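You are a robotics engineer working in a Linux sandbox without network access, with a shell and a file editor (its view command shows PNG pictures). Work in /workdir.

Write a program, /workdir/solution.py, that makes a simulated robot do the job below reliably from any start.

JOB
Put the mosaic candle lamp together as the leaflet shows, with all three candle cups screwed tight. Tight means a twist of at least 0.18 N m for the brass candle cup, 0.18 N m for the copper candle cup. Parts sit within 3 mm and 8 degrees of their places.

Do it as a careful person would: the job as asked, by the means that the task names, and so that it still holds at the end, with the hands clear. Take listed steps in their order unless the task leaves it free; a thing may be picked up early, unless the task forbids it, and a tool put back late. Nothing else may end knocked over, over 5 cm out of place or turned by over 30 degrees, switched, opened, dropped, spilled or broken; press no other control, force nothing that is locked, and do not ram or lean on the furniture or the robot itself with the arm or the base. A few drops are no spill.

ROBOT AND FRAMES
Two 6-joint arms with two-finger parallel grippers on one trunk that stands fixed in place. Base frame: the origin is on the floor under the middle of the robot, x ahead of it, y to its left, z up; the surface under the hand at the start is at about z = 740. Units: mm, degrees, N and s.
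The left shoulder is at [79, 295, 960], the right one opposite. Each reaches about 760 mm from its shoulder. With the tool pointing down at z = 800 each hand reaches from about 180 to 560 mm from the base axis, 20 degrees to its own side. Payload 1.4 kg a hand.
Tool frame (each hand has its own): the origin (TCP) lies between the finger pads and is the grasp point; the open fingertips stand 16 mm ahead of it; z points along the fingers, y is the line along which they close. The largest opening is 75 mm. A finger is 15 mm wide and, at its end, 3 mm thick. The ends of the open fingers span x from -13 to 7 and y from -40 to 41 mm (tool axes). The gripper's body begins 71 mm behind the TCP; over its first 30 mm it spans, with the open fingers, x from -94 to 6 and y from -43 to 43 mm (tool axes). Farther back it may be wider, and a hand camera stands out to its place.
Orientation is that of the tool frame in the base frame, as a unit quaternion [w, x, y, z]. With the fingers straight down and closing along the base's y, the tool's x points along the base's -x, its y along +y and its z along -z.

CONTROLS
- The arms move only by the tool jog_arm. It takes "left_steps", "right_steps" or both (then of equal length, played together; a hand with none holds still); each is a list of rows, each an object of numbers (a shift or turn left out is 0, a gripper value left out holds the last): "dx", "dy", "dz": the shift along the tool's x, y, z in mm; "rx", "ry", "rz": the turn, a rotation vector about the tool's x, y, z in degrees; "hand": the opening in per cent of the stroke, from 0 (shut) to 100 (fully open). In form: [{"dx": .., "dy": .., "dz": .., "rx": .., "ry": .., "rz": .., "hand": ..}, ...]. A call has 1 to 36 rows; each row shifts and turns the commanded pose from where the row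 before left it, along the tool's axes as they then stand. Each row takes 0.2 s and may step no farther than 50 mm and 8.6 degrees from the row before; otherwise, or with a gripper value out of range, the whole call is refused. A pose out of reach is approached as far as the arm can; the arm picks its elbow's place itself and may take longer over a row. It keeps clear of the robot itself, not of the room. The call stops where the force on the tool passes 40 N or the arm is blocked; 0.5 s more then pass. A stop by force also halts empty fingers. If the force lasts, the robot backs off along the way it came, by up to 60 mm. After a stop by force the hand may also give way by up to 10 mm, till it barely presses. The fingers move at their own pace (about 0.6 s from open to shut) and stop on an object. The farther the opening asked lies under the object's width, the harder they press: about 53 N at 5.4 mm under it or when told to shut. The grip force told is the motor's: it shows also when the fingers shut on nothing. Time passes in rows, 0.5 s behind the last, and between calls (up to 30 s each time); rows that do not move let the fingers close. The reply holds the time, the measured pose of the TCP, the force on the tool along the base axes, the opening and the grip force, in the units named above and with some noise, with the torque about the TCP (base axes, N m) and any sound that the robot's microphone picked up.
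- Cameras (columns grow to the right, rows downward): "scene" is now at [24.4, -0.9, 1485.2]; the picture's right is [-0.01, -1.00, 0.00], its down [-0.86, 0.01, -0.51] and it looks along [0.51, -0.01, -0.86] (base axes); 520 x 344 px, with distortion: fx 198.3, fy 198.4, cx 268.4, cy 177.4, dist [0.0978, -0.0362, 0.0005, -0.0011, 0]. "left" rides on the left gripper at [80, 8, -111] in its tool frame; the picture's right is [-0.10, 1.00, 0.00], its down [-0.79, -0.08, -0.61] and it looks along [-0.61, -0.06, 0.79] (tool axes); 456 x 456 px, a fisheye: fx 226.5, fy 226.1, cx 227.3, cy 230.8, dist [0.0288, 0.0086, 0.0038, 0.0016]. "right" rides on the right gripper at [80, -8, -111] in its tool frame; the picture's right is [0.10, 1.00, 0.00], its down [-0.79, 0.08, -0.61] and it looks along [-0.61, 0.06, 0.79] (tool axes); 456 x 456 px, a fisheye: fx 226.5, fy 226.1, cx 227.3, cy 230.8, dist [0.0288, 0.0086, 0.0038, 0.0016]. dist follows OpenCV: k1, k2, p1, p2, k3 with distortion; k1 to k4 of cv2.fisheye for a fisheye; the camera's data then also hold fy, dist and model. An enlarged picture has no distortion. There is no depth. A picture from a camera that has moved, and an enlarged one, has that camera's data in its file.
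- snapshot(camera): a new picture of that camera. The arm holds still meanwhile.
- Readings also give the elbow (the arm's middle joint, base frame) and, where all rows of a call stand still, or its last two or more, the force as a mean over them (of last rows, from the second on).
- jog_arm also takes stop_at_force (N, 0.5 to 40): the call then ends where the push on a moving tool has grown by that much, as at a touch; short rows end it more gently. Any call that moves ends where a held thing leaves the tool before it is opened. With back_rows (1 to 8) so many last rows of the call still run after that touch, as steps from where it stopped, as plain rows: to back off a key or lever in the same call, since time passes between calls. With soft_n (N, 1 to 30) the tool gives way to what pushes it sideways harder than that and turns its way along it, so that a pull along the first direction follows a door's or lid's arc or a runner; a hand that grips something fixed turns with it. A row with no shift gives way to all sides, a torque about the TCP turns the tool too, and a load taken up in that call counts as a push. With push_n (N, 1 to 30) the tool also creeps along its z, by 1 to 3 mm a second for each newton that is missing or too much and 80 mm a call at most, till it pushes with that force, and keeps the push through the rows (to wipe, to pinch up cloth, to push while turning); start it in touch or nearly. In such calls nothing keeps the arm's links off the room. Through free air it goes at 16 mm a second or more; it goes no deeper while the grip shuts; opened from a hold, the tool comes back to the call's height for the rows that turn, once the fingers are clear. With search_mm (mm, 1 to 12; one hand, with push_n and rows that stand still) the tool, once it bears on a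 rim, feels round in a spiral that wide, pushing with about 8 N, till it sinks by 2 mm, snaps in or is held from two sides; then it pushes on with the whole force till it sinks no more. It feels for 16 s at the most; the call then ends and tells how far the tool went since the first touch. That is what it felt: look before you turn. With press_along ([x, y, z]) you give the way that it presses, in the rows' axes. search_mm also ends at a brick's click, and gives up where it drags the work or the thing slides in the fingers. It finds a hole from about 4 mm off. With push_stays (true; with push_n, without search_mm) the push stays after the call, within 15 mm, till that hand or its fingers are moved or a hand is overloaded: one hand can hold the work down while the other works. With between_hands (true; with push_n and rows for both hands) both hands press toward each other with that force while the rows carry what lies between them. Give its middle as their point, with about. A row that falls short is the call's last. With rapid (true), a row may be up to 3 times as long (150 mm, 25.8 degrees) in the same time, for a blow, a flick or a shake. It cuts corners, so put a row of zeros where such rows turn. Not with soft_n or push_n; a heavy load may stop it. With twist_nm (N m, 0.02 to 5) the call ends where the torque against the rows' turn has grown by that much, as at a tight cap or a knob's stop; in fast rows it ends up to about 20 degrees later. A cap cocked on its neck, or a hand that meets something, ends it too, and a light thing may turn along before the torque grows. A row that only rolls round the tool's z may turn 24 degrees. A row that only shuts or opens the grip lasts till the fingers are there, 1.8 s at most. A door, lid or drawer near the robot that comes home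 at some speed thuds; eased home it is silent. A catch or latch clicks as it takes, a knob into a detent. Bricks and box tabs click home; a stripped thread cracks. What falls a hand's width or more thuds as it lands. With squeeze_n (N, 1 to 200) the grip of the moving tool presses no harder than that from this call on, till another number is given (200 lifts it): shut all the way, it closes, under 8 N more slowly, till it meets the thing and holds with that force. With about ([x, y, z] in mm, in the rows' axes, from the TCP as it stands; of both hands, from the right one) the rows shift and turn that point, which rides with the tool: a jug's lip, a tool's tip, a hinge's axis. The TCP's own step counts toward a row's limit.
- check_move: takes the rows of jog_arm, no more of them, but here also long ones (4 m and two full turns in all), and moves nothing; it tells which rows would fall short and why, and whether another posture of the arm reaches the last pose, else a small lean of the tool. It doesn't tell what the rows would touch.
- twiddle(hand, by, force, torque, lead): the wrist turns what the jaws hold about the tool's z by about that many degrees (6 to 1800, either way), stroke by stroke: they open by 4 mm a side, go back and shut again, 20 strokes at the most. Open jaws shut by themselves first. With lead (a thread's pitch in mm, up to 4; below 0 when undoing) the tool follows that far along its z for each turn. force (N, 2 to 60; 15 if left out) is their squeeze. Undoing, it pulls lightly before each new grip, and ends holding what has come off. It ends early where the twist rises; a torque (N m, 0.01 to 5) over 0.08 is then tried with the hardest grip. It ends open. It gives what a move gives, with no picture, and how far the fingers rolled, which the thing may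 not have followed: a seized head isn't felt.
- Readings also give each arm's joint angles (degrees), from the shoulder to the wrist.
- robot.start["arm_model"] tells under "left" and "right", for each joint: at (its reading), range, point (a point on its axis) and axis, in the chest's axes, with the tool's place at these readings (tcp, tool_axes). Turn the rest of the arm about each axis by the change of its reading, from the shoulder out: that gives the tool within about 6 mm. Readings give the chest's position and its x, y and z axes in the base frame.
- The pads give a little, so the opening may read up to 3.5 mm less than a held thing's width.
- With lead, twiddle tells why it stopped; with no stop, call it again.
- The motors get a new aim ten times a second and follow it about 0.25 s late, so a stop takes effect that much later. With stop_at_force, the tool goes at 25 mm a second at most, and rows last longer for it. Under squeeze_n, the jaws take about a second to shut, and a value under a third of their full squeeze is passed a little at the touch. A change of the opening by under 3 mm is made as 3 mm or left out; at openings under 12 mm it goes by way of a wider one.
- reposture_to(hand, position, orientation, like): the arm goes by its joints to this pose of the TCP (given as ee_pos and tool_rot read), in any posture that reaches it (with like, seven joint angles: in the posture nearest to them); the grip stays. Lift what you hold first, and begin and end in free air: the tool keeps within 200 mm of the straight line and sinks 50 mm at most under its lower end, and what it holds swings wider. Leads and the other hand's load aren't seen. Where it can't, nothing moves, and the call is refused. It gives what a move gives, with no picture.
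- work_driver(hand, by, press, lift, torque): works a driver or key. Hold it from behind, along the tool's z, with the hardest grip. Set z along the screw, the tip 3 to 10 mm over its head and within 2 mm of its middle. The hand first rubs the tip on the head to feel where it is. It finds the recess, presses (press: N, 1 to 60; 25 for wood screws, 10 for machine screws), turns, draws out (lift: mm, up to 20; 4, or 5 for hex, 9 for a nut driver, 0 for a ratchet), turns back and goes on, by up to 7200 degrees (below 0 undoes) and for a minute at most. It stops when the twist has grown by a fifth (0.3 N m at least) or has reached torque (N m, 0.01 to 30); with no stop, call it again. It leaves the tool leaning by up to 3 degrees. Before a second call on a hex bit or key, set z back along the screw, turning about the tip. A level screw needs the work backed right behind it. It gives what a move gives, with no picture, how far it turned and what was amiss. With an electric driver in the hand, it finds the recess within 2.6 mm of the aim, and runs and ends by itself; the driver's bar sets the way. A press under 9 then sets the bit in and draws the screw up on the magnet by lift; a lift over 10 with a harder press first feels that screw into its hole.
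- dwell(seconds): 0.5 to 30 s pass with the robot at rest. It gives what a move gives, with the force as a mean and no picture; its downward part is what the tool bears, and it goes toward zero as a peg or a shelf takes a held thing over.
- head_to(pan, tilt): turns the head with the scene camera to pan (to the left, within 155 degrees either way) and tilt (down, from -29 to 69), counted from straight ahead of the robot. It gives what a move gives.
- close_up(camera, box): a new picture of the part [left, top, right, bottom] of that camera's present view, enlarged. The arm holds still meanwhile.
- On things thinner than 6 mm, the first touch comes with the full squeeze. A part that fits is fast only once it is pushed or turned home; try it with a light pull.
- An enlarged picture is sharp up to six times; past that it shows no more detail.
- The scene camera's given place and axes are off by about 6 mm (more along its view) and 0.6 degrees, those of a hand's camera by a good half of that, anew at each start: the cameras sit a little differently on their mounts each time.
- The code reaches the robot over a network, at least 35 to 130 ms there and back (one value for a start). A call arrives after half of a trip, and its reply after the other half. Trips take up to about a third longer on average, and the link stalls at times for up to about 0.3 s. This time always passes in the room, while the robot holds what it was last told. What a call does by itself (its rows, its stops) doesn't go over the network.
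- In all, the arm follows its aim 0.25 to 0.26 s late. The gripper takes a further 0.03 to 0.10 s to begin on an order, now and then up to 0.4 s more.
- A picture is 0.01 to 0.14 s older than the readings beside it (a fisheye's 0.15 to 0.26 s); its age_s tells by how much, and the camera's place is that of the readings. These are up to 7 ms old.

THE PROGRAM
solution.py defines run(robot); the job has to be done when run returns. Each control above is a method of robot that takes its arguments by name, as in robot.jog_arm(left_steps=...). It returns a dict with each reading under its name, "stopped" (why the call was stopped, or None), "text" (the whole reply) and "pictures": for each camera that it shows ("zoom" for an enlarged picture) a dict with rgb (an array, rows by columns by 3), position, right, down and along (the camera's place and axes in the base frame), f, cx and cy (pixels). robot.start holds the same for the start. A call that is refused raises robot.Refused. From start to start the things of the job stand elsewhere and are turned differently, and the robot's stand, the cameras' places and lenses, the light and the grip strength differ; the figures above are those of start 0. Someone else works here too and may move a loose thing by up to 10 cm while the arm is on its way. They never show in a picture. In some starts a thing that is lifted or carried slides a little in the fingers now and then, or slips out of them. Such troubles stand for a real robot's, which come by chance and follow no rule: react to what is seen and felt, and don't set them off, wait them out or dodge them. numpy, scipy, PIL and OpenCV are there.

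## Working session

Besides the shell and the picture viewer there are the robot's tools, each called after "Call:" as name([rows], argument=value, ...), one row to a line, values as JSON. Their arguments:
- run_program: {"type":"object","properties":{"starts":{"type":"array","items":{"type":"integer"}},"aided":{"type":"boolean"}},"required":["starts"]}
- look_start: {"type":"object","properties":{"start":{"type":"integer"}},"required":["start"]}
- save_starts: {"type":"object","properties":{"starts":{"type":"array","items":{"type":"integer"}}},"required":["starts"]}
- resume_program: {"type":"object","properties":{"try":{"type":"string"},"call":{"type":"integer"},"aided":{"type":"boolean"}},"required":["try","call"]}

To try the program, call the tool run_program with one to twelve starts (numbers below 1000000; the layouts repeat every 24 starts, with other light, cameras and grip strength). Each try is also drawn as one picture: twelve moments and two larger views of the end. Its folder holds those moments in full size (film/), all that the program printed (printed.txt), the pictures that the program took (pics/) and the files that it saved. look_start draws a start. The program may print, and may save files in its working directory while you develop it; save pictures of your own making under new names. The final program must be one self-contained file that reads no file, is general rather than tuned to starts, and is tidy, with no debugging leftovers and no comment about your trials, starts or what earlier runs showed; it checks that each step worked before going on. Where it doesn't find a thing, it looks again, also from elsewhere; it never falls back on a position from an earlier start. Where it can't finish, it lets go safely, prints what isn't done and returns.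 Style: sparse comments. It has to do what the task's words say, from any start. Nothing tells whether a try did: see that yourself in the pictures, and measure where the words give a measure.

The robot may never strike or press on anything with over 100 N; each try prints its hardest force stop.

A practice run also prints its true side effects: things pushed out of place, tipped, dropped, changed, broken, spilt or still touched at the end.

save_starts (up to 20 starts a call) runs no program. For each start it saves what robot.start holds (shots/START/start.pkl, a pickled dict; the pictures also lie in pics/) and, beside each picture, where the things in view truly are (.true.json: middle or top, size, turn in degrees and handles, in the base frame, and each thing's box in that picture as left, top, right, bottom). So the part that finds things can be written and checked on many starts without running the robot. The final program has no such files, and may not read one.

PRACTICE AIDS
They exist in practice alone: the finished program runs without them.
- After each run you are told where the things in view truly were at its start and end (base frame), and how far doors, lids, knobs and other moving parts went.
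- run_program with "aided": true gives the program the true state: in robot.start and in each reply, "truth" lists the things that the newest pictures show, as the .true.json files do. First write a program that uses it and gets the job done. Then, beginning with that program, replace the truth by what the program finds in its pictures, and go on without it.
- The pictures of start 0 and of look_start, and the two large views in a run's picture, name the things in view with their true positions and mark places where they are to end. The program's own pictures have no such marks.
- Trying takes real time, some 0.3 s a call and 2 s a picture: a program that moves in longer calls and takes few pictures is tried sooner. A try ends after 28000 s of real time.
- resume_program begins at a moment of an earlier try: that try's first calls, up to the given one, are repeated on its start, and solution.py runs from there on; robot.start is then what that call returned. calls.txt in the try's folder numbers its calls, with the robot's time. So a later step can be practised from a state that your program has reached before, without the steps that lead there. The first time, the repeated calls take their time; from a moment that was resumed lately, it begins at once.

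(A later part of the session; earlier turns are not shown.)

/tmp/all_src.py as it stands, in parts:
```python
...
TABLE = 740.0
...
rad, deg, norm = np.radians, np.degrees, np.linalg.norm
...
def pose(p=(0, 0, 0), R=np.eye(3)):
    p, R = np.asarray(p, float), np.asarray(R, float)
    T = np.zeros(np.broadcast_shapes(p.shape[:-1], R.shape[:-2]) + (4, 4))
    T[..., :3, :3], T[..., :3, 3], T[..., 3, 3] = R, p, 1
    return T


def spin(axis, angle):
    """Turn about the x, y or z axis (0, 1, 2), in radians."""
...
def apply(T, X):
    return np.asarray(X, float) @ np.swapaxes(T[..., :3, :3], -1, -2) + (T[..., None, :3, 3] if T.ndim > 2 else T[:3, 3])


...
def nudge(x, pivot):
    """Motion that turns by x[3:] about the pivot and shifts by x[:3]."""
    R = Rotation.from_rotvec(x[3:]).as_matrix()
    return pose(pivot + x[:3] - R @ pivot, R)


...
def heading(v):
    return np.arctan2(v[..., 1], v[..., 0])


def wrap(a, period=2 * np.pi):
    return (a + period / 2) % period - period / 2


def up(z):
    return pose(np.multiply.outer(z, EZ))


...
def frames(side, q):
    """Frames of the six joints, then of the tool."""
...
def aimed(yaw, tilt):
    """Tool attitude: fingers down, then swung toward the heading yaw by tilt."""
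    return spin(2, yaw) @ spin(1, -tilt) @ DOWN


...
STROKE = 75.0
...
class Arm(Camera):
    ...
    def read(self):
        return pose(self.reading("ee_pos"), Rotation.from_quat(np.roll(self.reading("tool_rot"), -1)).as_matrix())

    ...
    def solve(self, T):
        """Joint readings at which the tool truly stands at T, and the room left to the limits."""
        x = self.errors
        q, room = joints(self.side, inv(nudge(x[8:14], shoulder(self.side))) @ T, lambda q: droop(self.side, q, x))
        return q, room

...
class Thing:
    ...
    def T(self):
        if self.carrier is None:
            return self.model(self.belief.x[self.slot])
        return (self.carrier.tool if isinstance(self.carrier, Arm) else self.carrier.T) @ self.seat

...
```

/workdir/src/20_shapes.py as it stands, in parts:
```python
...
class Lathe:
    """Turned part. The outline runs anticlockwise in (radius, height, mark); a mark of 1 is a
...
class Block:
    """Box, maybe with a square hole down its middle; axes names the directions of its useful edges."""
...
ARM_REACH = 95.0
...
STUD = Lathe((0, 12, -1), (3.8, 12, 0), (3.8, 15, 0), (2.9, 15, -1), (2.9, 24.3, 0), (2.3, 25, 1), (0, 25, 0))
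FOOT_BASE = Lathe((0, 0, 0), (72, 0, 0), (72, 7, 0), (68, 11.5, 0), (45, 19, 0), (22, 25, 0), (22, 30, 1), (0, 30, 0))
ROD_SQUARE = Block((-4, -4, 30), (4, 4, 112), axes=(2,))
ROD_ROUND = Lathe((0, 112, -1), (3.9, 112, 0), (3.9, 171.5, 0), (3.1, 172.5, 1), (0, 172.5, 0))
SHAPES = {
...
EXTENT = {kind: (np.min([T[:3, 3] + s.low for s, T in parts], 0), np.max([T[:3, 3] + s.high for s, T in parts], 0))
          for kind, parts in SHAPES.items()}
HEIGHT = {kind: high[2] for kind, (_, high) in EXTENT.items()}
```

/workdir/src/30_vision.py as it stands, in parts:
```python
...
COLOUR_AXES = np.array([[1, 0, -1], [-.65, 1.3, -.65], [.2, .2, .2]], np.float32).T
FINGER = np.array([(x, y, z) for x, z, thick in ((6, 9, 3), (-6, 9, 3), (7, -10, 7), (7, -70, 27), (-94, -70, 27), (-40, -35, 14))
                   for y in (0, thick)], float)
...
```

View /tmp/a.png

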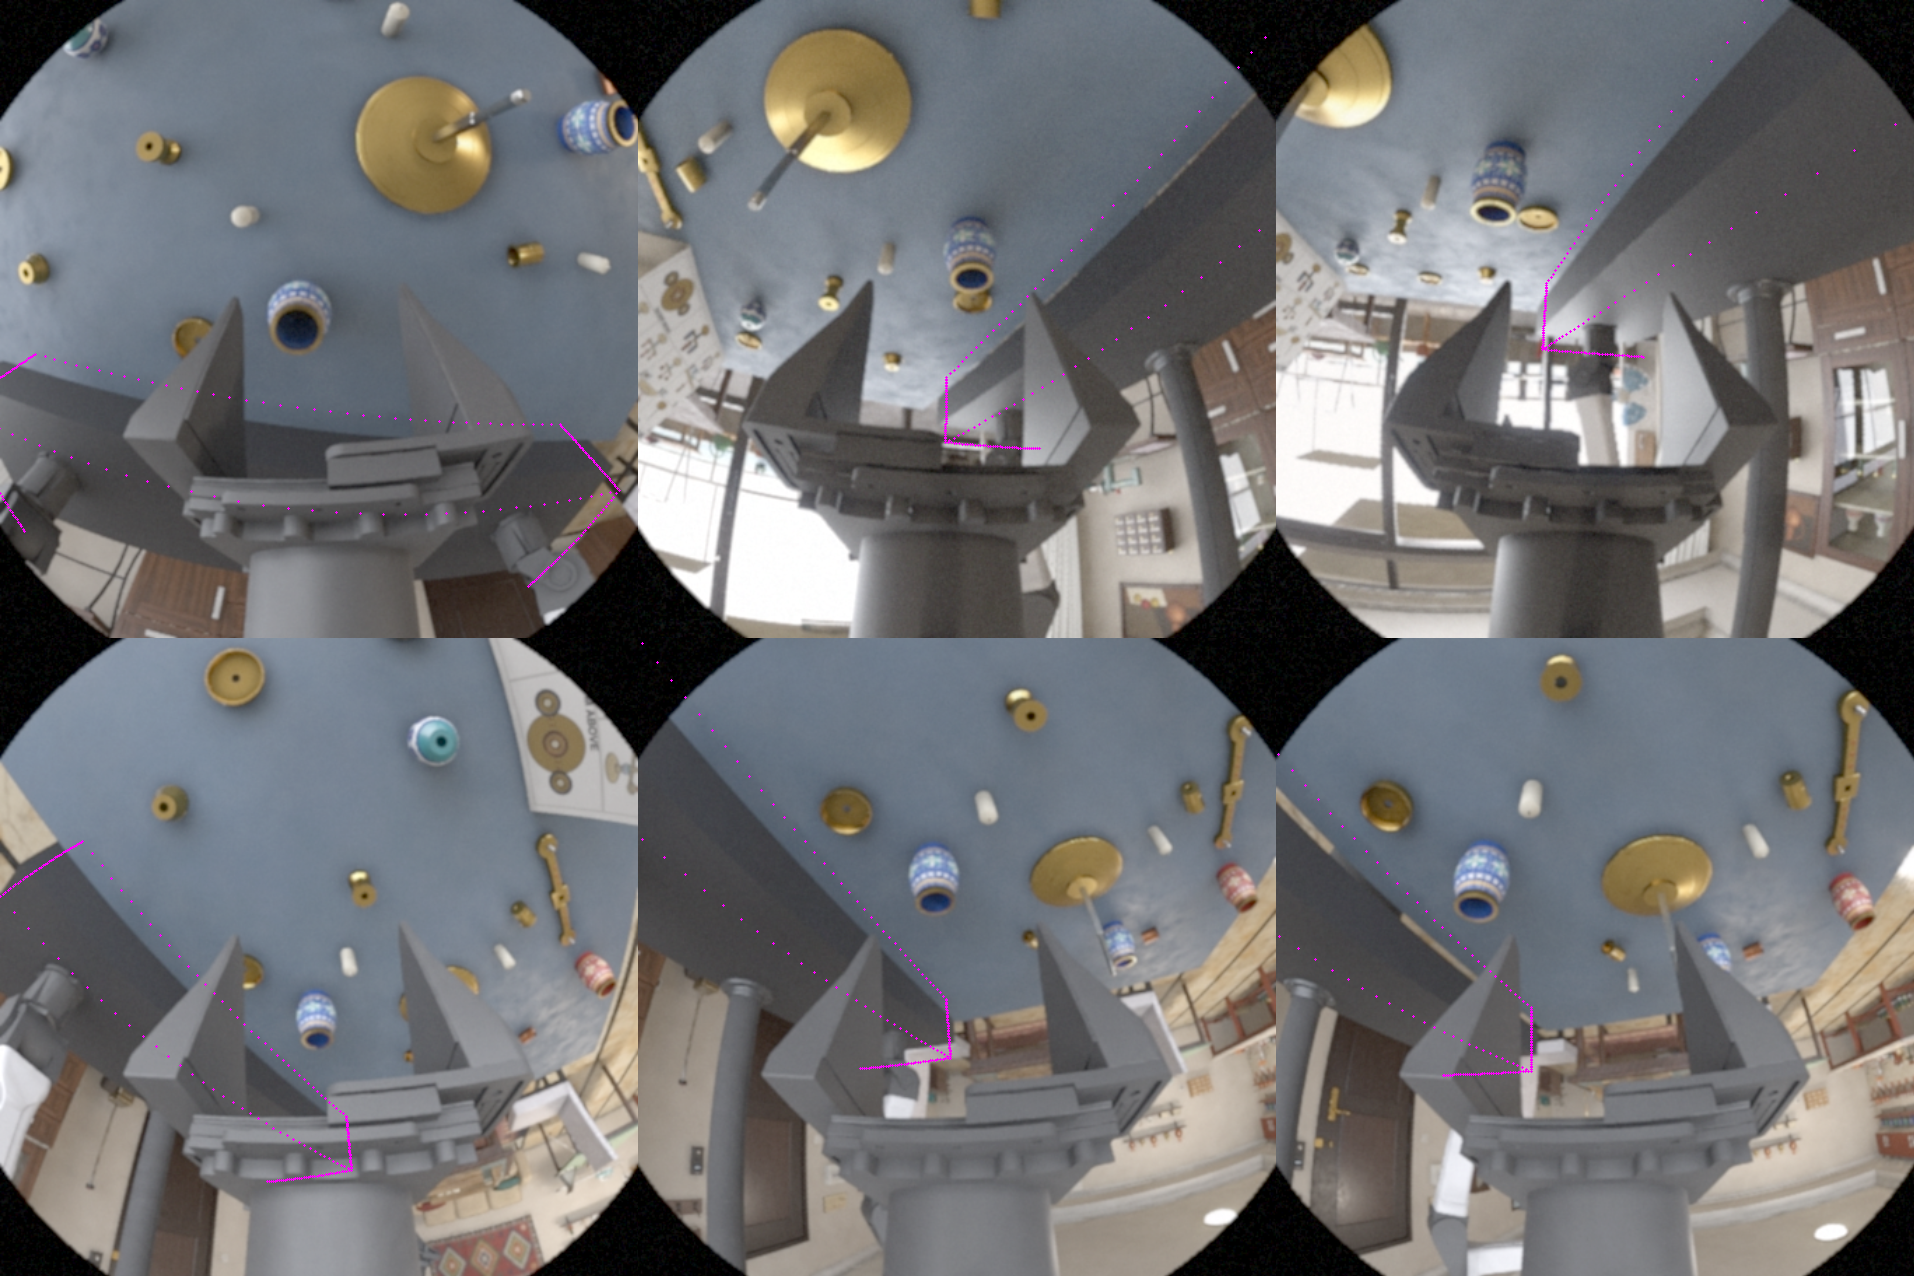

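```bash
cd /workdir; python3 - <<'E'
s=open('/workdir/src/20_shapes.py').read()
s=s.replace('(22, 25, 0), (22, 30, 1), (0, 30, 0))','(22, 25, 0), (22, 32, 1), (0, 32, 0))').replace('Block((-4, -4, 30), (4, 4, 112)','Block((-4, -4, 32), (4, 4, 114)').replace('Lathe((0, 112, -1), (3.9, 112, 0)','Lathe((0, 114, -1), (3.9, 114, 0)')
open('/workdir/src/20_shapes.py','w').write(s)
s=open('/workdir/src/30_vision.py').read()
s=s.replace('((6, 9, 3), (-6, 9, 3), (7, -10, 7), (7, -70, 27), (-94, -70, 27), (-40, -35, 14))','((7, 16, 3), (-6, 16, 3), (7, -8, 7), (7, -70, 27), (-94, -70, 27), (-94, -58, 9))')
open('/workdir/src/30_vision.py','w').write(s)
E
cat > src/65_space.py <<'E'


# ---------------------------------------------------------------- free space

# Upright blocks with rounded corners: x, half length, half width, corner radius, bottom, top.
BLOCKS = {
    "foot": [(0, 0, 0, 72, 0, 12), (0, 0, 0, 66, 12, 17), (0, 0, 0, 50, 17, 25), (0, 0, 0, 22, 25, 32), (0, 4, 4, 0, 32, 114), (0, 0, 0, 4, 114, 173)],
    "bell": [(0, 0, 0, 21.8, 0, 15), (0, 0, 0, 16, 15, 26)],
    "ball": [(0, 0, 0, 25, 0, 38), (0, 0, 0, 19, 38, 44)],
    "bar": [(0, 95, 7.5, 0, 0, 12), (0, 15, 16, 0, 0, 12), *[(x, 0, 0, r, 0, top) for x in (-95, 95) for r, top in ((16, 12), (4, 25))]],
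    "column": [(0, 0, 0, 14, 0, 45)],
    "pan": [(0, 0, 0, 30, 0, 12)],
    "cup": [(0, 0, 0, 14, 0, 34)],
    "candle": [(0, 0, 0, 9.2, 0, 45)],
    "shade": [(0, 0, 0, 30, 0, 62), (0, 0, 0, 26, 62, 80)],
}
# The robot's platform, shoulders and mast: x, y, heading, half length, half width, corner radius, bottom, top.
ROBOT_BODY = np.array([(0, 0, 0, 180, 450, 5, 600, 862), (60, 300, 0, 0, 0, 80, 840, 1030), (60, -300, 0, 0, 0, 80, 840, 1030),
                       (-60, 0, 0, 0, 0, 70, 840, 1500)], float)


def blocks(kind, T, pad=0):
    if T[2, 2] > .9:
        rows = [(*apply(T, [x, 0, 0])[:2], heading(T[:3, 0]), a, b, r, T[2, 3] + z0, T[2, 3] + z1) for x, a, b, r, z0, z1 in BLOCKS[kind]]
    else:
        low, high = EXTENT[kind]
        middle, half = apply(T, (low + high) / 2), (high - low) / 2
        turn = heading(T[:3, 2 if abs(T[2, 2]) < .7 and kind != "bar" else 0])
        a, b, c = np.abs(spin(2, -turn)[:3, :3] @ T[:3, :3]) @ half
        rows = [(*middle[:2], turn, a, b, 0, middle[2] - c, middle[2] + c)]
    return np.array(rows, float) + [0, 0, 0, 0, 0, pad, -pad, pad]


def skin(kind):
    """Points on a part's outside, as spheres (x, y, z, radius)."""
    out = []
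    for x, a, b, r, z0, z1 in BLOCKS[kind]:
        if r:
            turn = np.linspace(0, 2 * np.pi, int(r * .45) + 4, endpoint=False)
            ring = np.c_[x + r * np.cos(turn), r * np.sin(turn)]
        else:
            ring = [(x + u, v) for u in np.linspace(-a, a, int(a / 7) + 2) for v in (-b, b)]
        out += [(*p, z, 0) for p in ring for z in np.linspace(z0, z1, int((z1 - z0) / 25) + 2)]
    return np.array(out, float)


def finger_spheres():
    out = []
    for z in (14.5, 9, 2, -6, -16, -28, -42, -54, -64):
        back = np.interp(-z, [-16, 0, 42, 60], [-6, -14, -50, -94])
        r = np.interp(-z, [-16, 8, 70], [3, 7, 27]) / 2
        for x in np.linspace(7 - min(r, 6), back + min(r, 6), int((7 - back) / (9 - z / 6)) + 2):
            out += [(x, y, z, min(r, 6)) for y in {min(r, 6), 2 * r - min(r, 6)}]
    return np.array(out)


SKIN = {kind: skin(kind) for kind in BLOCKS}
FINGER_SPHERES = finger_spheres()
PALM_SPHERES = np.array(
    [(x, y, -78, 8) for x in np.linspace(-88, 0, 7) for y in np.linspace(-38, 38, 6)]
    + [(x, y, -92, 12) for x in (-84, -44, -4) for y in (-33, 0, 33)]
    + [(-44, 0, -118, 34), (-44, 0, -180, 72), (90, -6, -120, 17), (90, 6, -120, 17)]
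    + [(x, 0, -128, 8) for x in range(-5, 80, 12)], float)


def hand_spheres(opening):
    finger = FINGER_SPHERES + [0, opening / 2, 0, 0]
    return np.vstack([finger, finger * [1, -1, 1, 1], PALM_SPHERES])


def carried(spheres, T):
    X = apply(T, spheres[:, :3])
    return np.concatenate([X, np.broadcast_to(spheres[:, 3:], X.shape[:-1] + (1,))], -1)


def forearm(side, q):
    elbow, wrist = (F[:, None, :3, 3] for F in frames(side, q)[2:4])
    X = elbow + (wrist - elbow) * np.linspace(0, 1, 5)[:, None]
    return np.concatenate([X, X[..., :1] * 0 + 55], -1)


def gaps(S, rows, far=40):
    """Least distance from each set of spheres to each block, up to far."""
    out, shape = np.full((len(S), len(rows)), float(far)), S.shape[:2]
    x, y, z, size = np.ascontiguousarray(S.reshape(-1, 4).T, np.float32)
    low, owner = z - size, np.repeat(np.arange(shape[0]), shape[1])
    for k, (cx, cy, turn, a, b, r, z0, z1) in enumerate(rows):
        i = np.flatnonzero(low < z1 + far)
        i = i[np.maximum(np.abs(x[i] - cx), np.abs(y[i] - cy)) - size[i] < a + b + r + far]
        if len(i):
            dx, dy, c, s = x[i] - cx, y[i] - cy, np.cos(turn), np.sin(turn)
            u, v = np.abs(dx * c + dy * s) - a, np.abs(dy * c - dx * s) - b
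            flat = np.hypot(u.clip(0), v.clip(0)) + np.maximum(u, v).clip(max=0) - r
            high = np.maximum(z0 - z[i], z[i] - z1)
            np.minimum.at(out[:, k], owner[i], np.hypot(flat.clip(0), high.clip(0)) + np.maximum(flat, high).clip(max=0) - size[i])
    return out


def clearance(S, rows, far=40):
    return gaps(S, rows, far).min(1, initial=far)


def over_table(S):
    return (S[..., 2] - S[..., 3]).min(-1) - TABLE
E
cat > src/70_plan.py <<'E'


# ---------------------------------------------------------------- choosing grips and places

NEVER = 1e3
TURNS = spin(2, rad(np.arange(0, 360, 10.0)))
# Per kind: height on the part, the point along the finger that meets it, and the width there.
HOLDS = {
    "foot": [(90, 0, 8), (104, 0, 8)],
    "bell": [(5, 11, 43)],
    "ball": [(22, 0, 50), (24, 10, 50)],
    "bar": [(6, 11, 32)],
    "column": [(22, 0, 28), (40, 9, 28)],
    "pan": [(7, 11, 59.5)],
    "cup": [(22, 8, 27)],
    "candle": [(32, 9, 18), (35, 12, 18)],
    "shade": [(39, 0, 60), (76, 9, 45)],
}
# Tilts of the hand with which a part may go onto the lamp: least, best, most.
FITTING_TILT = {"bell": (-30, -22, -15), "ball": (-30, -20, -10), "bar": (-15, -5, 0), "column": (-10, 5, 30), "pan": (-15, 0, 35),
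                "cup": (0, 0, 0), "candle": (-15, 0, 40), "shade": (-10, 10, 60)}


class Grip:
    """A way of holding a part: T is the tool's pose in the part's frame."""

    def __init__(self, T, width, cost=0.0, fitting=NEVER, spare=14):
        self.T, self.width, self.cost, self.fitting = T, width, cost, fitting
        self.opening = min(width + spare, STROKE)


def pinch(height, tilt, depth, middle=1):
    return up(height) @ aimed(0, rad(tilt)) @ pose([-middle, 0, -depth])


def off_table(T):
    return up(max(0, 2 - (apply(T, FINGER_SPHERES[:, :3])[:, 2] - FINGER_SPHERES[:, 3]).min())) @ T


def grips(kind, lying=False):
    out = []
    if lying:
        height, depth, width = HOLDS[kind][0]
        depth = 12 if kind == "candle" else 8
        for tilt in (-150, -140, -125, -110, -90, -70, -55, -48, -44, -40, -32):
            out += [Grip(pinch(height, t, depth), width, abs(tilt + 90) / 200) for t in (tilt, -tilt)]
        if HEIGHT[kind] < 46:
            across = up(HEIGHT[kind] / 2) @ spin(1, -np.pi / 2) @ spin(2, np.pi / 2)
            out += [Grip(across @ spin(1, flip) @ spin(2, turn) @ pinch(0, tilt, depth), HEIGHT[kind], 1.5)
                    for tilt in (0, 25, 45, 52, 58) for flip in (0, np.pi) for turn in (0, np.pi)]
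        return out
    low, best, high = FITTING_TILT.get(kind, (0, 0, -1))
    for k, (height, depth, width) in enumerate(HOLDS[kind]):
        for tilt in {best, -30, -15, 0, 15, 30, 42, 50, 56, 61, 65, 72}:
            fits = k == 0 and low <= tilt <= high and kind != "cup"
            out.append(Grip(off_table(pinch(height, tilt, depth)), width, k + abs(tilt) / 100, abs(tilt - best) / 25 if fits else NEVER))
    if kind == "cup":
        out.append(Grip(pinch(27, 0, 0, 0), 28, 0, 0))
    return out


def bar_end_grips():
    return [Grip(pose([x, 0, 0]) @ spin(2, rad(turn)) @ off_table(pinch(6, tilt, 11)), 32, abs(turn) / 60)
            for x in (-ARM_REACH, ARM_REACH) for turn in (-30, -15, 0, 15, 30) for tilt in (15, 30, 42, 50)]


def likenesses(kind, T):
    """Poses that a part at T may be taken to have, and what each costs."""
    if kind == "bar":
        return T @ TURNS[::18], np.zeros(2)
    if T[2, 2] > .9:
        return T @ TURNS, np.abs(wrap(np.arange(0, 360, 10), 90)) / 30 * (kind == "foot")
    level = T @ spin(2, heading(T[2, :2])) @ TURNS[::18]
    middle = apply(T, [0, 0, HEIGHT[kind] / 2])
    askew = np.array([0, -20, 20, -40, 40])
    return np.vstack([nudge(np.r_[np.zeros(5), rad(a)], middle) @ level for a in askew]), np.repeat(np.abs(askew) / 4, 2)


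def effort(arm, tools, opening, rows, lifts, load=None, care=1):
    """Cost of having the tool at each of these poses and at these heights above them."""
    cost = np.full(len(tools), NEVER)
    hand = hand_spheres(opening)
    ok = np.flatnonzero(over_table(carried(hand, tools)) > 1)
    if len(ok):
        q, room = arm.solve(up(np.array(lifts, float))[:, None] @ tools[ok])
        ok, q, room = ok[room.min(0) > 0], q[:, room.min(0) > 0], room.min(0)[room.min(0) > 0]
    if len(ok):
        clear = np.full(len(ok), 40.0)
        for lift, angles in zip(lifts, q):
            S = carried(hand if load is None else np.vstack([hand, load]), up(lift) @ tools[ok])
            clear = np.minimum(clear, clearance(np.concatenate([S, forearm(arm.side, angles)], 1), rows, 16))
        cost[ok] = np.where(clear > 0, care * 25 / (np.minimum(room, 30) + 3) + 12 / (clear.clip(0) + 2), NEVER)
    return cost
E
python3 - <<'E'
import sys,time; sys.path.insert(0,'/workdir/dev')
from lib import *
print(len(FINGER_SPHERES),len(PALM_SPHERES),{k:len(v) for k,v in SKIN.items()})
E
```

```text
66 63 {'foot': 256, 'bell': 48, 'ball': 69, 'bar': 150, 'column': 30, 'pan': 34, 'cup': 30, 'candle': 24, 'shade': 98}
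```

```bash
cd /workdir; ls; wc -l src/* dev/*.py; cat src/10_base.py src/20_shapes.py
```

```text
dev
pics
runs
shots
solution.py
src
start0
  135 src/10_base.py
  111 src/20_shapes.py
  181 src/30_vision.py
   54 src/40_belief.py
  186 src/50_robot.py
   50 src/60_things.py
  104 src/65_space.py
   93 src/70_plan.py
   21 dev/camfit.py
   17 dev/camfit2.py
   14 dev/ekftest.py
   45 dev/errfit.py
   54 dev/errfit2.py
   44 dev/exp.py
   53 dev/kin.py
   24 dev/lib.py
   35 dev/mock.py
   12 dev/mont.py
   82 dev/rig.py
   44 dev/shapefit.py
   27 dev/shapes0.py
  112 dev/vis0.py
 1498 total
"""Assembles the mosaic candle lamp with two soft arms, guided by the cameras."""
import cv2
import numpy as np
from scipy.spatial import ConvexHull
from scipy.spatial.transform import Rotation

TABLE = 740.0
SIDE = {"left": 1, "right": -1}
EX, EY, EZ = np.eye(3)
rad, deg, norm = np.radians, np.degrees, np.linalg.norm


class Trouble(Exception):
    """A step did not work; it may be tried again."""


# ---------------------------------------------------------------- poses (4 x 4)

def unit(v):
    return v / (norm(v, axis=-1, keepdims=True) + 1e-12)


def pose(p=(0, 0, 0), R=np.eye(3)):
    p, R = np.asarray(p, float), np.asarray(R, float)
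    T = np.zeros(np.broadcast_shapes(p.shape[:-1], R.shape[:-2]) + (4, 4))
    T[..., :3, :3], T[..., :3, 3], T[..., 3, 3] = R, p, 1
    return T


def spin(axis, angle):
    """Turn about the x, y or z axis (0, 1, 2), in radians."""
    c, s = np.cos(angle), np.sin(angle)
    T = np.tile(np.eye(4), np.shape(angle) + (1, 1))
    i, j = (axis + 1) % 3, (axis + 2) % 3
    T[..., i, i], T[..., i, j], T[..., j, i], T[..., j, j] = c, -s, s, c
    return T


def inv(T):
    R = np.swapaxes(T[..., :3, :3], -1, -2)
    return pose(-(R @ T[..., :3, 3:])[..., 0], R)


def apply(T, X):
    return np.asarray(X, float) @ np.swapaxes(T[..., :3, :3], -1, -2) + (T[..., None, :3, 3] if T.ndim > 2 else T[:3, 3])


def rotvec(T):
    return Rotation.from_matrix(T[..., :3, :3]).as_rotvec()


def nudge(x, pivot):
    """Motion that turns by x[3:] about the pivot and shifts by x[:3]."""
    R = Rotation.from_rotvec(x[3:]).as_matrix()
    return pose(pivot + x[:3] - R @ pivot, R)


def twist(T, pivot):
    return np.r_[apply(T, pivot) - pivot, rotvec(T)]


def between(A, B, t):
    t = np.asarray(t, float)[..., None]
    return pose(A[:3, 3] + t * (B - A)[:3, 3], A[:3, :3] @ Rotation.from_rotvec(t * rotvec(inv(A) @ B)).as_matrix())


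def swing(a, b):
    """Shortest rotation vector from direction a to direction b."""
    return unit(np.cross(a, b)) * np.arccos(np.clip(a @ b, -1, 1))


def lean(T):
    return deg(np.arccos(np.clip(T[2, 2], -1, 1)))


def heading(v):
    return np.arctan2(v[..., 1], v[..., 0])


def wrap(a, period=2 * np.pi):
    return (a + period / 2) % period - period / 2


def up(z):
    return pose(np.multiply.outer(z, EZ))


# ---------------------------------------------------------------- arm kinematics

Q_LOW, Q_HIGH = rad([-148, -88, 2, -88, 2, -118]), rad([173, 118, 175, 88, 178, 118])
UPPER_ARM, FOREARM, ELBOW_BEND = 264.0, np.hypot(245, 60), np.arctan2(60, 245)
TOOL = pose([166.3, 0, -44]) @ spin(1, np.pi / 2)
DOWN = spin(1, np.pi)


def shoulder(side):
    return np.array([60.0, 300 * side, 960])


def frames(side, q):
    """Frames of the six joints, then of the tool."""
    F = [pose(shoulder(side)) @ spin(2, -side * q[..., 0])]
    for offset, axis, angle in (([20, 0, 0], 1, q[..., 1]), ([0, 0, UPPER_ARM], 1, q[..., 2] - np.pi / 2),
                                ([245, 0, 60], 1, q[..., 3]), ([74, 0, 0], 2, side * (q[..., 4] - np.pi / 2)),
                                ([0, 0, 0], 0, -side * q[..., 5])):
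        F.append(F[-1] @ pose(offset) @ spin(axis, angle))
    return F + [F[-1] @ TOOL]


def joints(side, T, error=None):
    """Joint angles for tool poses, and the room left to the nearest limit in degrees."""
    x, y, z = (T[..., :3, k] for k in range(3))
    w = T[..., :3, 3] - 44 * x - 166.3 * z - shoulder(side)
    pan = heading(w)
    c, s = np.cos(pan), np.sin(pan)
    pitch = np.arctan2(-z[..., 2], z[..., 0] * c + z[..., 1] * s)
    yaw = np.arcsin(np.clip(z[..., 1] * c - z[..., 0] * s, -1, 1))
    out, high = np.hypot(w[..., 0], w[..., 1]) - 20 - 74 * np.cos(pitch), w[..., 2] + 74 * np.sin(pitch)
    cos = (out ** 2 + high ** 2 - UPPER_ARM ** 2 - FOREARM ** 2) / (2 * UPPER_ARM * FOREARM)
    bend = np.arccos(np.clip(cos, -1, 1))
    lift = np.arctan2(out, high) - np.arctan2(FOREARM * np.sin(bend), UPPER_ARM + FOREARM * np.cos(bend))
    top = np.stack([np.sin(pitch) * c, np.sin(pitch) * s, np.cos(pitch)], -1)
    roll = np.arctan2(-(y * top).sum(-1), -(x * top).sum(-1))
    elbow = bend + ELBOW_BEND
    q = np.stack([-side * pan, lift, elbow, pitch + np.pi / 2 - lift - elbow, np.pi / 2 + side * yaw, side * roll], -1)
    if error:
        q = q - error(q - error(q))
        bend = q[..., 2] - ELBOW_BEND
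    room = deg(np.minimum(q - Q_LOW, Q_HIGH - q).min(-1))
    return q, np.minimum(room, np.minimum(deg(bend) - 10, 25 + 100 * (1 - cos)) - 1000 * np.maximum(cos - 1, 0))


def aimed(yaw, tilt):
    """Tool attitude: fingers down, then swung toward the heading yaw by tilt."""
    return spin(2, yaw) @ spin(1, -tilt) @ DOWN


# ---------------------------------------------------------------- shapes

class Lathe:
    """Turned part. The outline runs anticlockwise in (radius, height, mark); a mark of 1 is a
    ring that shows, 0 shows only on the silhouette, -1 is never relied on."""

    def __init__(self, *outline):
        outline = np.array(outline, float)
        self.P, self.mark = outline[:, :2], outline[:, 2]
        step = np.roll(self.P, -1, 0) - self.P
        self.length, self.normal = norm(step, axis=1), unit(step[:, ::-1] * [1, -1])
        (_, z0), (r, z1) = self.P.min(0), self.P.max(0)
        self.low, self.high = np.array([-r, -r, z0]), np.array([r, r, z1])
        grid = np.zeros((int((z1 - z0) * 5) + 12, int(r * 5) + 12), np.uint8)
        cv2.fillPoly(grid, [np.round((self.P - [0, z0 - 1]) * 80).astype(np.int32)], 1, shift=4)
        self.grid = cv2.erode(grid, np.ones((3, 3), np.uint8)) > 0

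    def inside(self, X):
        i = ((X[..., 2] - self.low[2] + 1) * 5 + .5).astype(int).clip(0, self.grid.shape[0] - 1)
        j = (np.hypot(X[..., 0], X[..., 1]) * 5 + .5).astype(int).clip(0, self.grid.shape[1] - 1)
        return self.grid[i, j]

    def edges(self, eye, step):
        """Points and tangents of the rings and silhouette lines seen from the eye."""
        away, toward = np.hypot(eye[0], eye[1]) + 1e-9, heading(eye)
        out = [np.zeros((0, 6))]
        for i, (r, z) in enumerate(self.P):
            n, m, j = self.normal[i], self.normal[i - 1], (i + 1) % len(self.P)
            if r > 1 and self.mark[i] >= 0:
                a = np.linspace(0, 2 * np.pi, max(16, int(2 * np.pi * r / step)), endpoint=False)
                u = away * np.cos(a - toward) - r
                f, g = n[0] * u + n[1] * (eye[2] - z) > 0, m[0] * u + m[1] * (eye[2] - z) > 0
                a = a[f | g if self.mark[i] else f ^ g]
                out.append(np.c_[r * np.cos(a), r * np.sin(a), 0 * a + z, -np.sin(a), np.cos(a), 0 * a])
            if n[0] > .05 and max(self.mark[i], self.mark[j]) >= 0:
                cos = (r - n[1] * (eye[2] - z) / n[0]) / away
                count = int(self.length[i] / step + .5)
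                if abs(cos) < .97 and count:
                    rr, zz = (self.P[i] + np.outer((np.arange(count) + .5) / count, self.P[j] - self.P[i])).T
                    for a in (toward + np.arccos(cos), toward - np.arccos(cos)):
                        along = [-n[1] * np.cos(a), -n[1] * np.sin(a), n[0]]
                        out.append(np.c_[rr * np.cos(a), rr * np.sin(a), zz, np.tile(along, (count, 1))])
        return np.vstack(out)


class Block:
    """Box, maybe with a square hole down its middle; axes names the directions of its useful edges."""

    def __init__(self, low, high, hole=0, axes=(0, 1, 2)):
        self.low, self.high, self.hole, self.axes = np.array(low, float), np.array(high, float), hole, axes

    def inside(self, X):
        solid = ((X > self.low + .25) & (X < self.high - .25)).all(-1)
        return solid & (np.abs(X[..., :2]).max(-1) > self.hole + .25) if self.hole else solid

    def edges(self, eye, step):
        boxes = [(self.low, self.high, self.axes)]
        if self.hole:
            boxes.append((np.r_[-self.hole, -self.hole, self.high[2]], np.r_[self.hole, self.hole, self.high[2]], (0, 1)))
        out = []
        for low, high, axes in boxes:
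            for k in axes:
                i, j = (k + 1) % 3, (k + 2) % 3
                count = max(2, int((high - low)[k] / step))
                for a in {low[i], high[i]}:
                    for b in {low[j], high[j]}:
                        line = np.zeros((count, 6))
                        line[:, i], line[:, j], line[:, 3 + k] = a, b, 1
                        line[:, k] = np.linspace(low[k] + 1, high[k] - 1, count)
                        out.append(line)
        return np.vstack(out)


def hides(shape, X, eye):
    """Which points lie behind the shape, both in the shape's frame."""
    d = unit(eye - X) + 1e-9
    a, b = (shape.low - X) / d, (shape.high - X) / d
    near, far = np.maximum(np.minimum(a, b).max(1), .5), np.minimum(np.maximum(a, b).min(1), norm(eye - X, axis=1))
    hit = far > near
    t = near[hit, None] + (far - near)[hit, None] * np.linspace(0, 1, 48)
    hit[hit] = shape.inside(X[hit, None] + d[hit, None] * t[..., None]).any(1)
    return hit


ARM_REACH = 95.0
HERE = np.eye(4)
BAR_END = Lathe((0, 0, 0), (16, 0, 0), (16, 11, 0), (15.2, 12, 1), (0, 12, 0))
STUD = Lathe((0, 12, -1), (3.8, 12, 0), (3.8, 15, 0), (2.9, 15, -1), (2.9, 24.3, 0), (2.3, 25, 1), (0, 25, 0))
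FOOT_BASE = Lathe((0, 0, 0), (72, 0, 0), (72, 7, 0), (68, 11.5, 0), (45, 19, 0), (22, 25, 0), (22, 32, 1), (0, 32, 0))
ROD_SQUARE = Block((-4, -4, 32), (4, 4, 114), axes=(2,))
ROD_ROUND = Lathe((0, 114, -1), (3.9, 114, 0), (3.9, 171.5, 0), (3.1, 172.5, 1), (0, 172.5, 0))
SHAPES = {
    "foot": [(FOOT_BASE, HERE), (ROD_SQUARE, HERE), (ROD_ROUND, HERE)],
    "bell": [(Lathe((6, 0, 1), (21, 0, 0), (21, 7, 0), (21.8, 8.5, 0), (21, 9.3, 1), (13.5, 18.5, 0), (14, 26, 1), (6, 26, 1)), HERE)],
    "ball": [(Lathe((6, 0, 1), (13, 0, 0), (21.5, 8, 0), (22.7, 10.5, 1), (25, 16, 0), (25, 28, 0), (22.7, 33.5, 1), (21.5, 36, 1),
                    (13, 44, 1), (6, 44, 1)), HERE)],
    "bar": [(Block((-15, -16, 0), (15, 16, 12), hole=4.4), HERE)]
    + [(Block((x, -7.3, 0), (x + 66, 7.3, 11.6), axes=(0,)), HERE) for x in (-81, 15)]
    + [(shape, pose([x, 0, 0])) for x in (-ARM_REACH, ARM_REACH) for shape in (BAR_END, STUD)],
    "column": [(Lathe((4.2, 0, 1), (14, 0, 0), (14, 9, 1), (9.2, 14, 1), (9.2, 31, 0), (14, 36, 0), (14, 45, 1), (4.2, 45, 1)), HERE)],
    "pan": [(Lathe((4.2, 0, 0), (29, 0, 0), (29.5, 10.5, 0), (30.1, 11.2, 0), (29.3, 12, 0), (27.2, 12, 0), (26.3, 2.5, -1), (4.2, 2.5, 1)), HERE)],
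    "cup": [(Lathe((3.3, 0, 1), (13, 0, 1), (13, 30, 0), (14, 34, 1), (10, 34, 1), (10, 16, -1), (3.3, 16, -1)), HERE)],
    "candle": [(Lathe((0, 0, 0), (9.1, 0, 0), (9.1, 39.5, 0), (.7, 43.5, -1), (.7, 48, 0), (0, 48, 0)), HERE)],
    "shade": [(Lathe((21, 0, 0), (24, 0, 0), (24, 10, 0), (27.5, 21, 0), (30, 34, 0), (29.5, 44, 0), (27, 57, 0), (22.5, 72, 0),
                     (22.6, 80, 1), (18.3, 80, 1), (22, 40, -1)), HERE)],
}
EXTENT = {kind: (np.min([T[:3, 3] + s.low for s, T in parts], 0), np.max([T[:3, 3] + s.high for s, T in parts], 0))
          for kind, parts in SHAPES.items()}
HEIGHT = {kind: high[2] for kind, (_, high) in EXTENT.items()}
```

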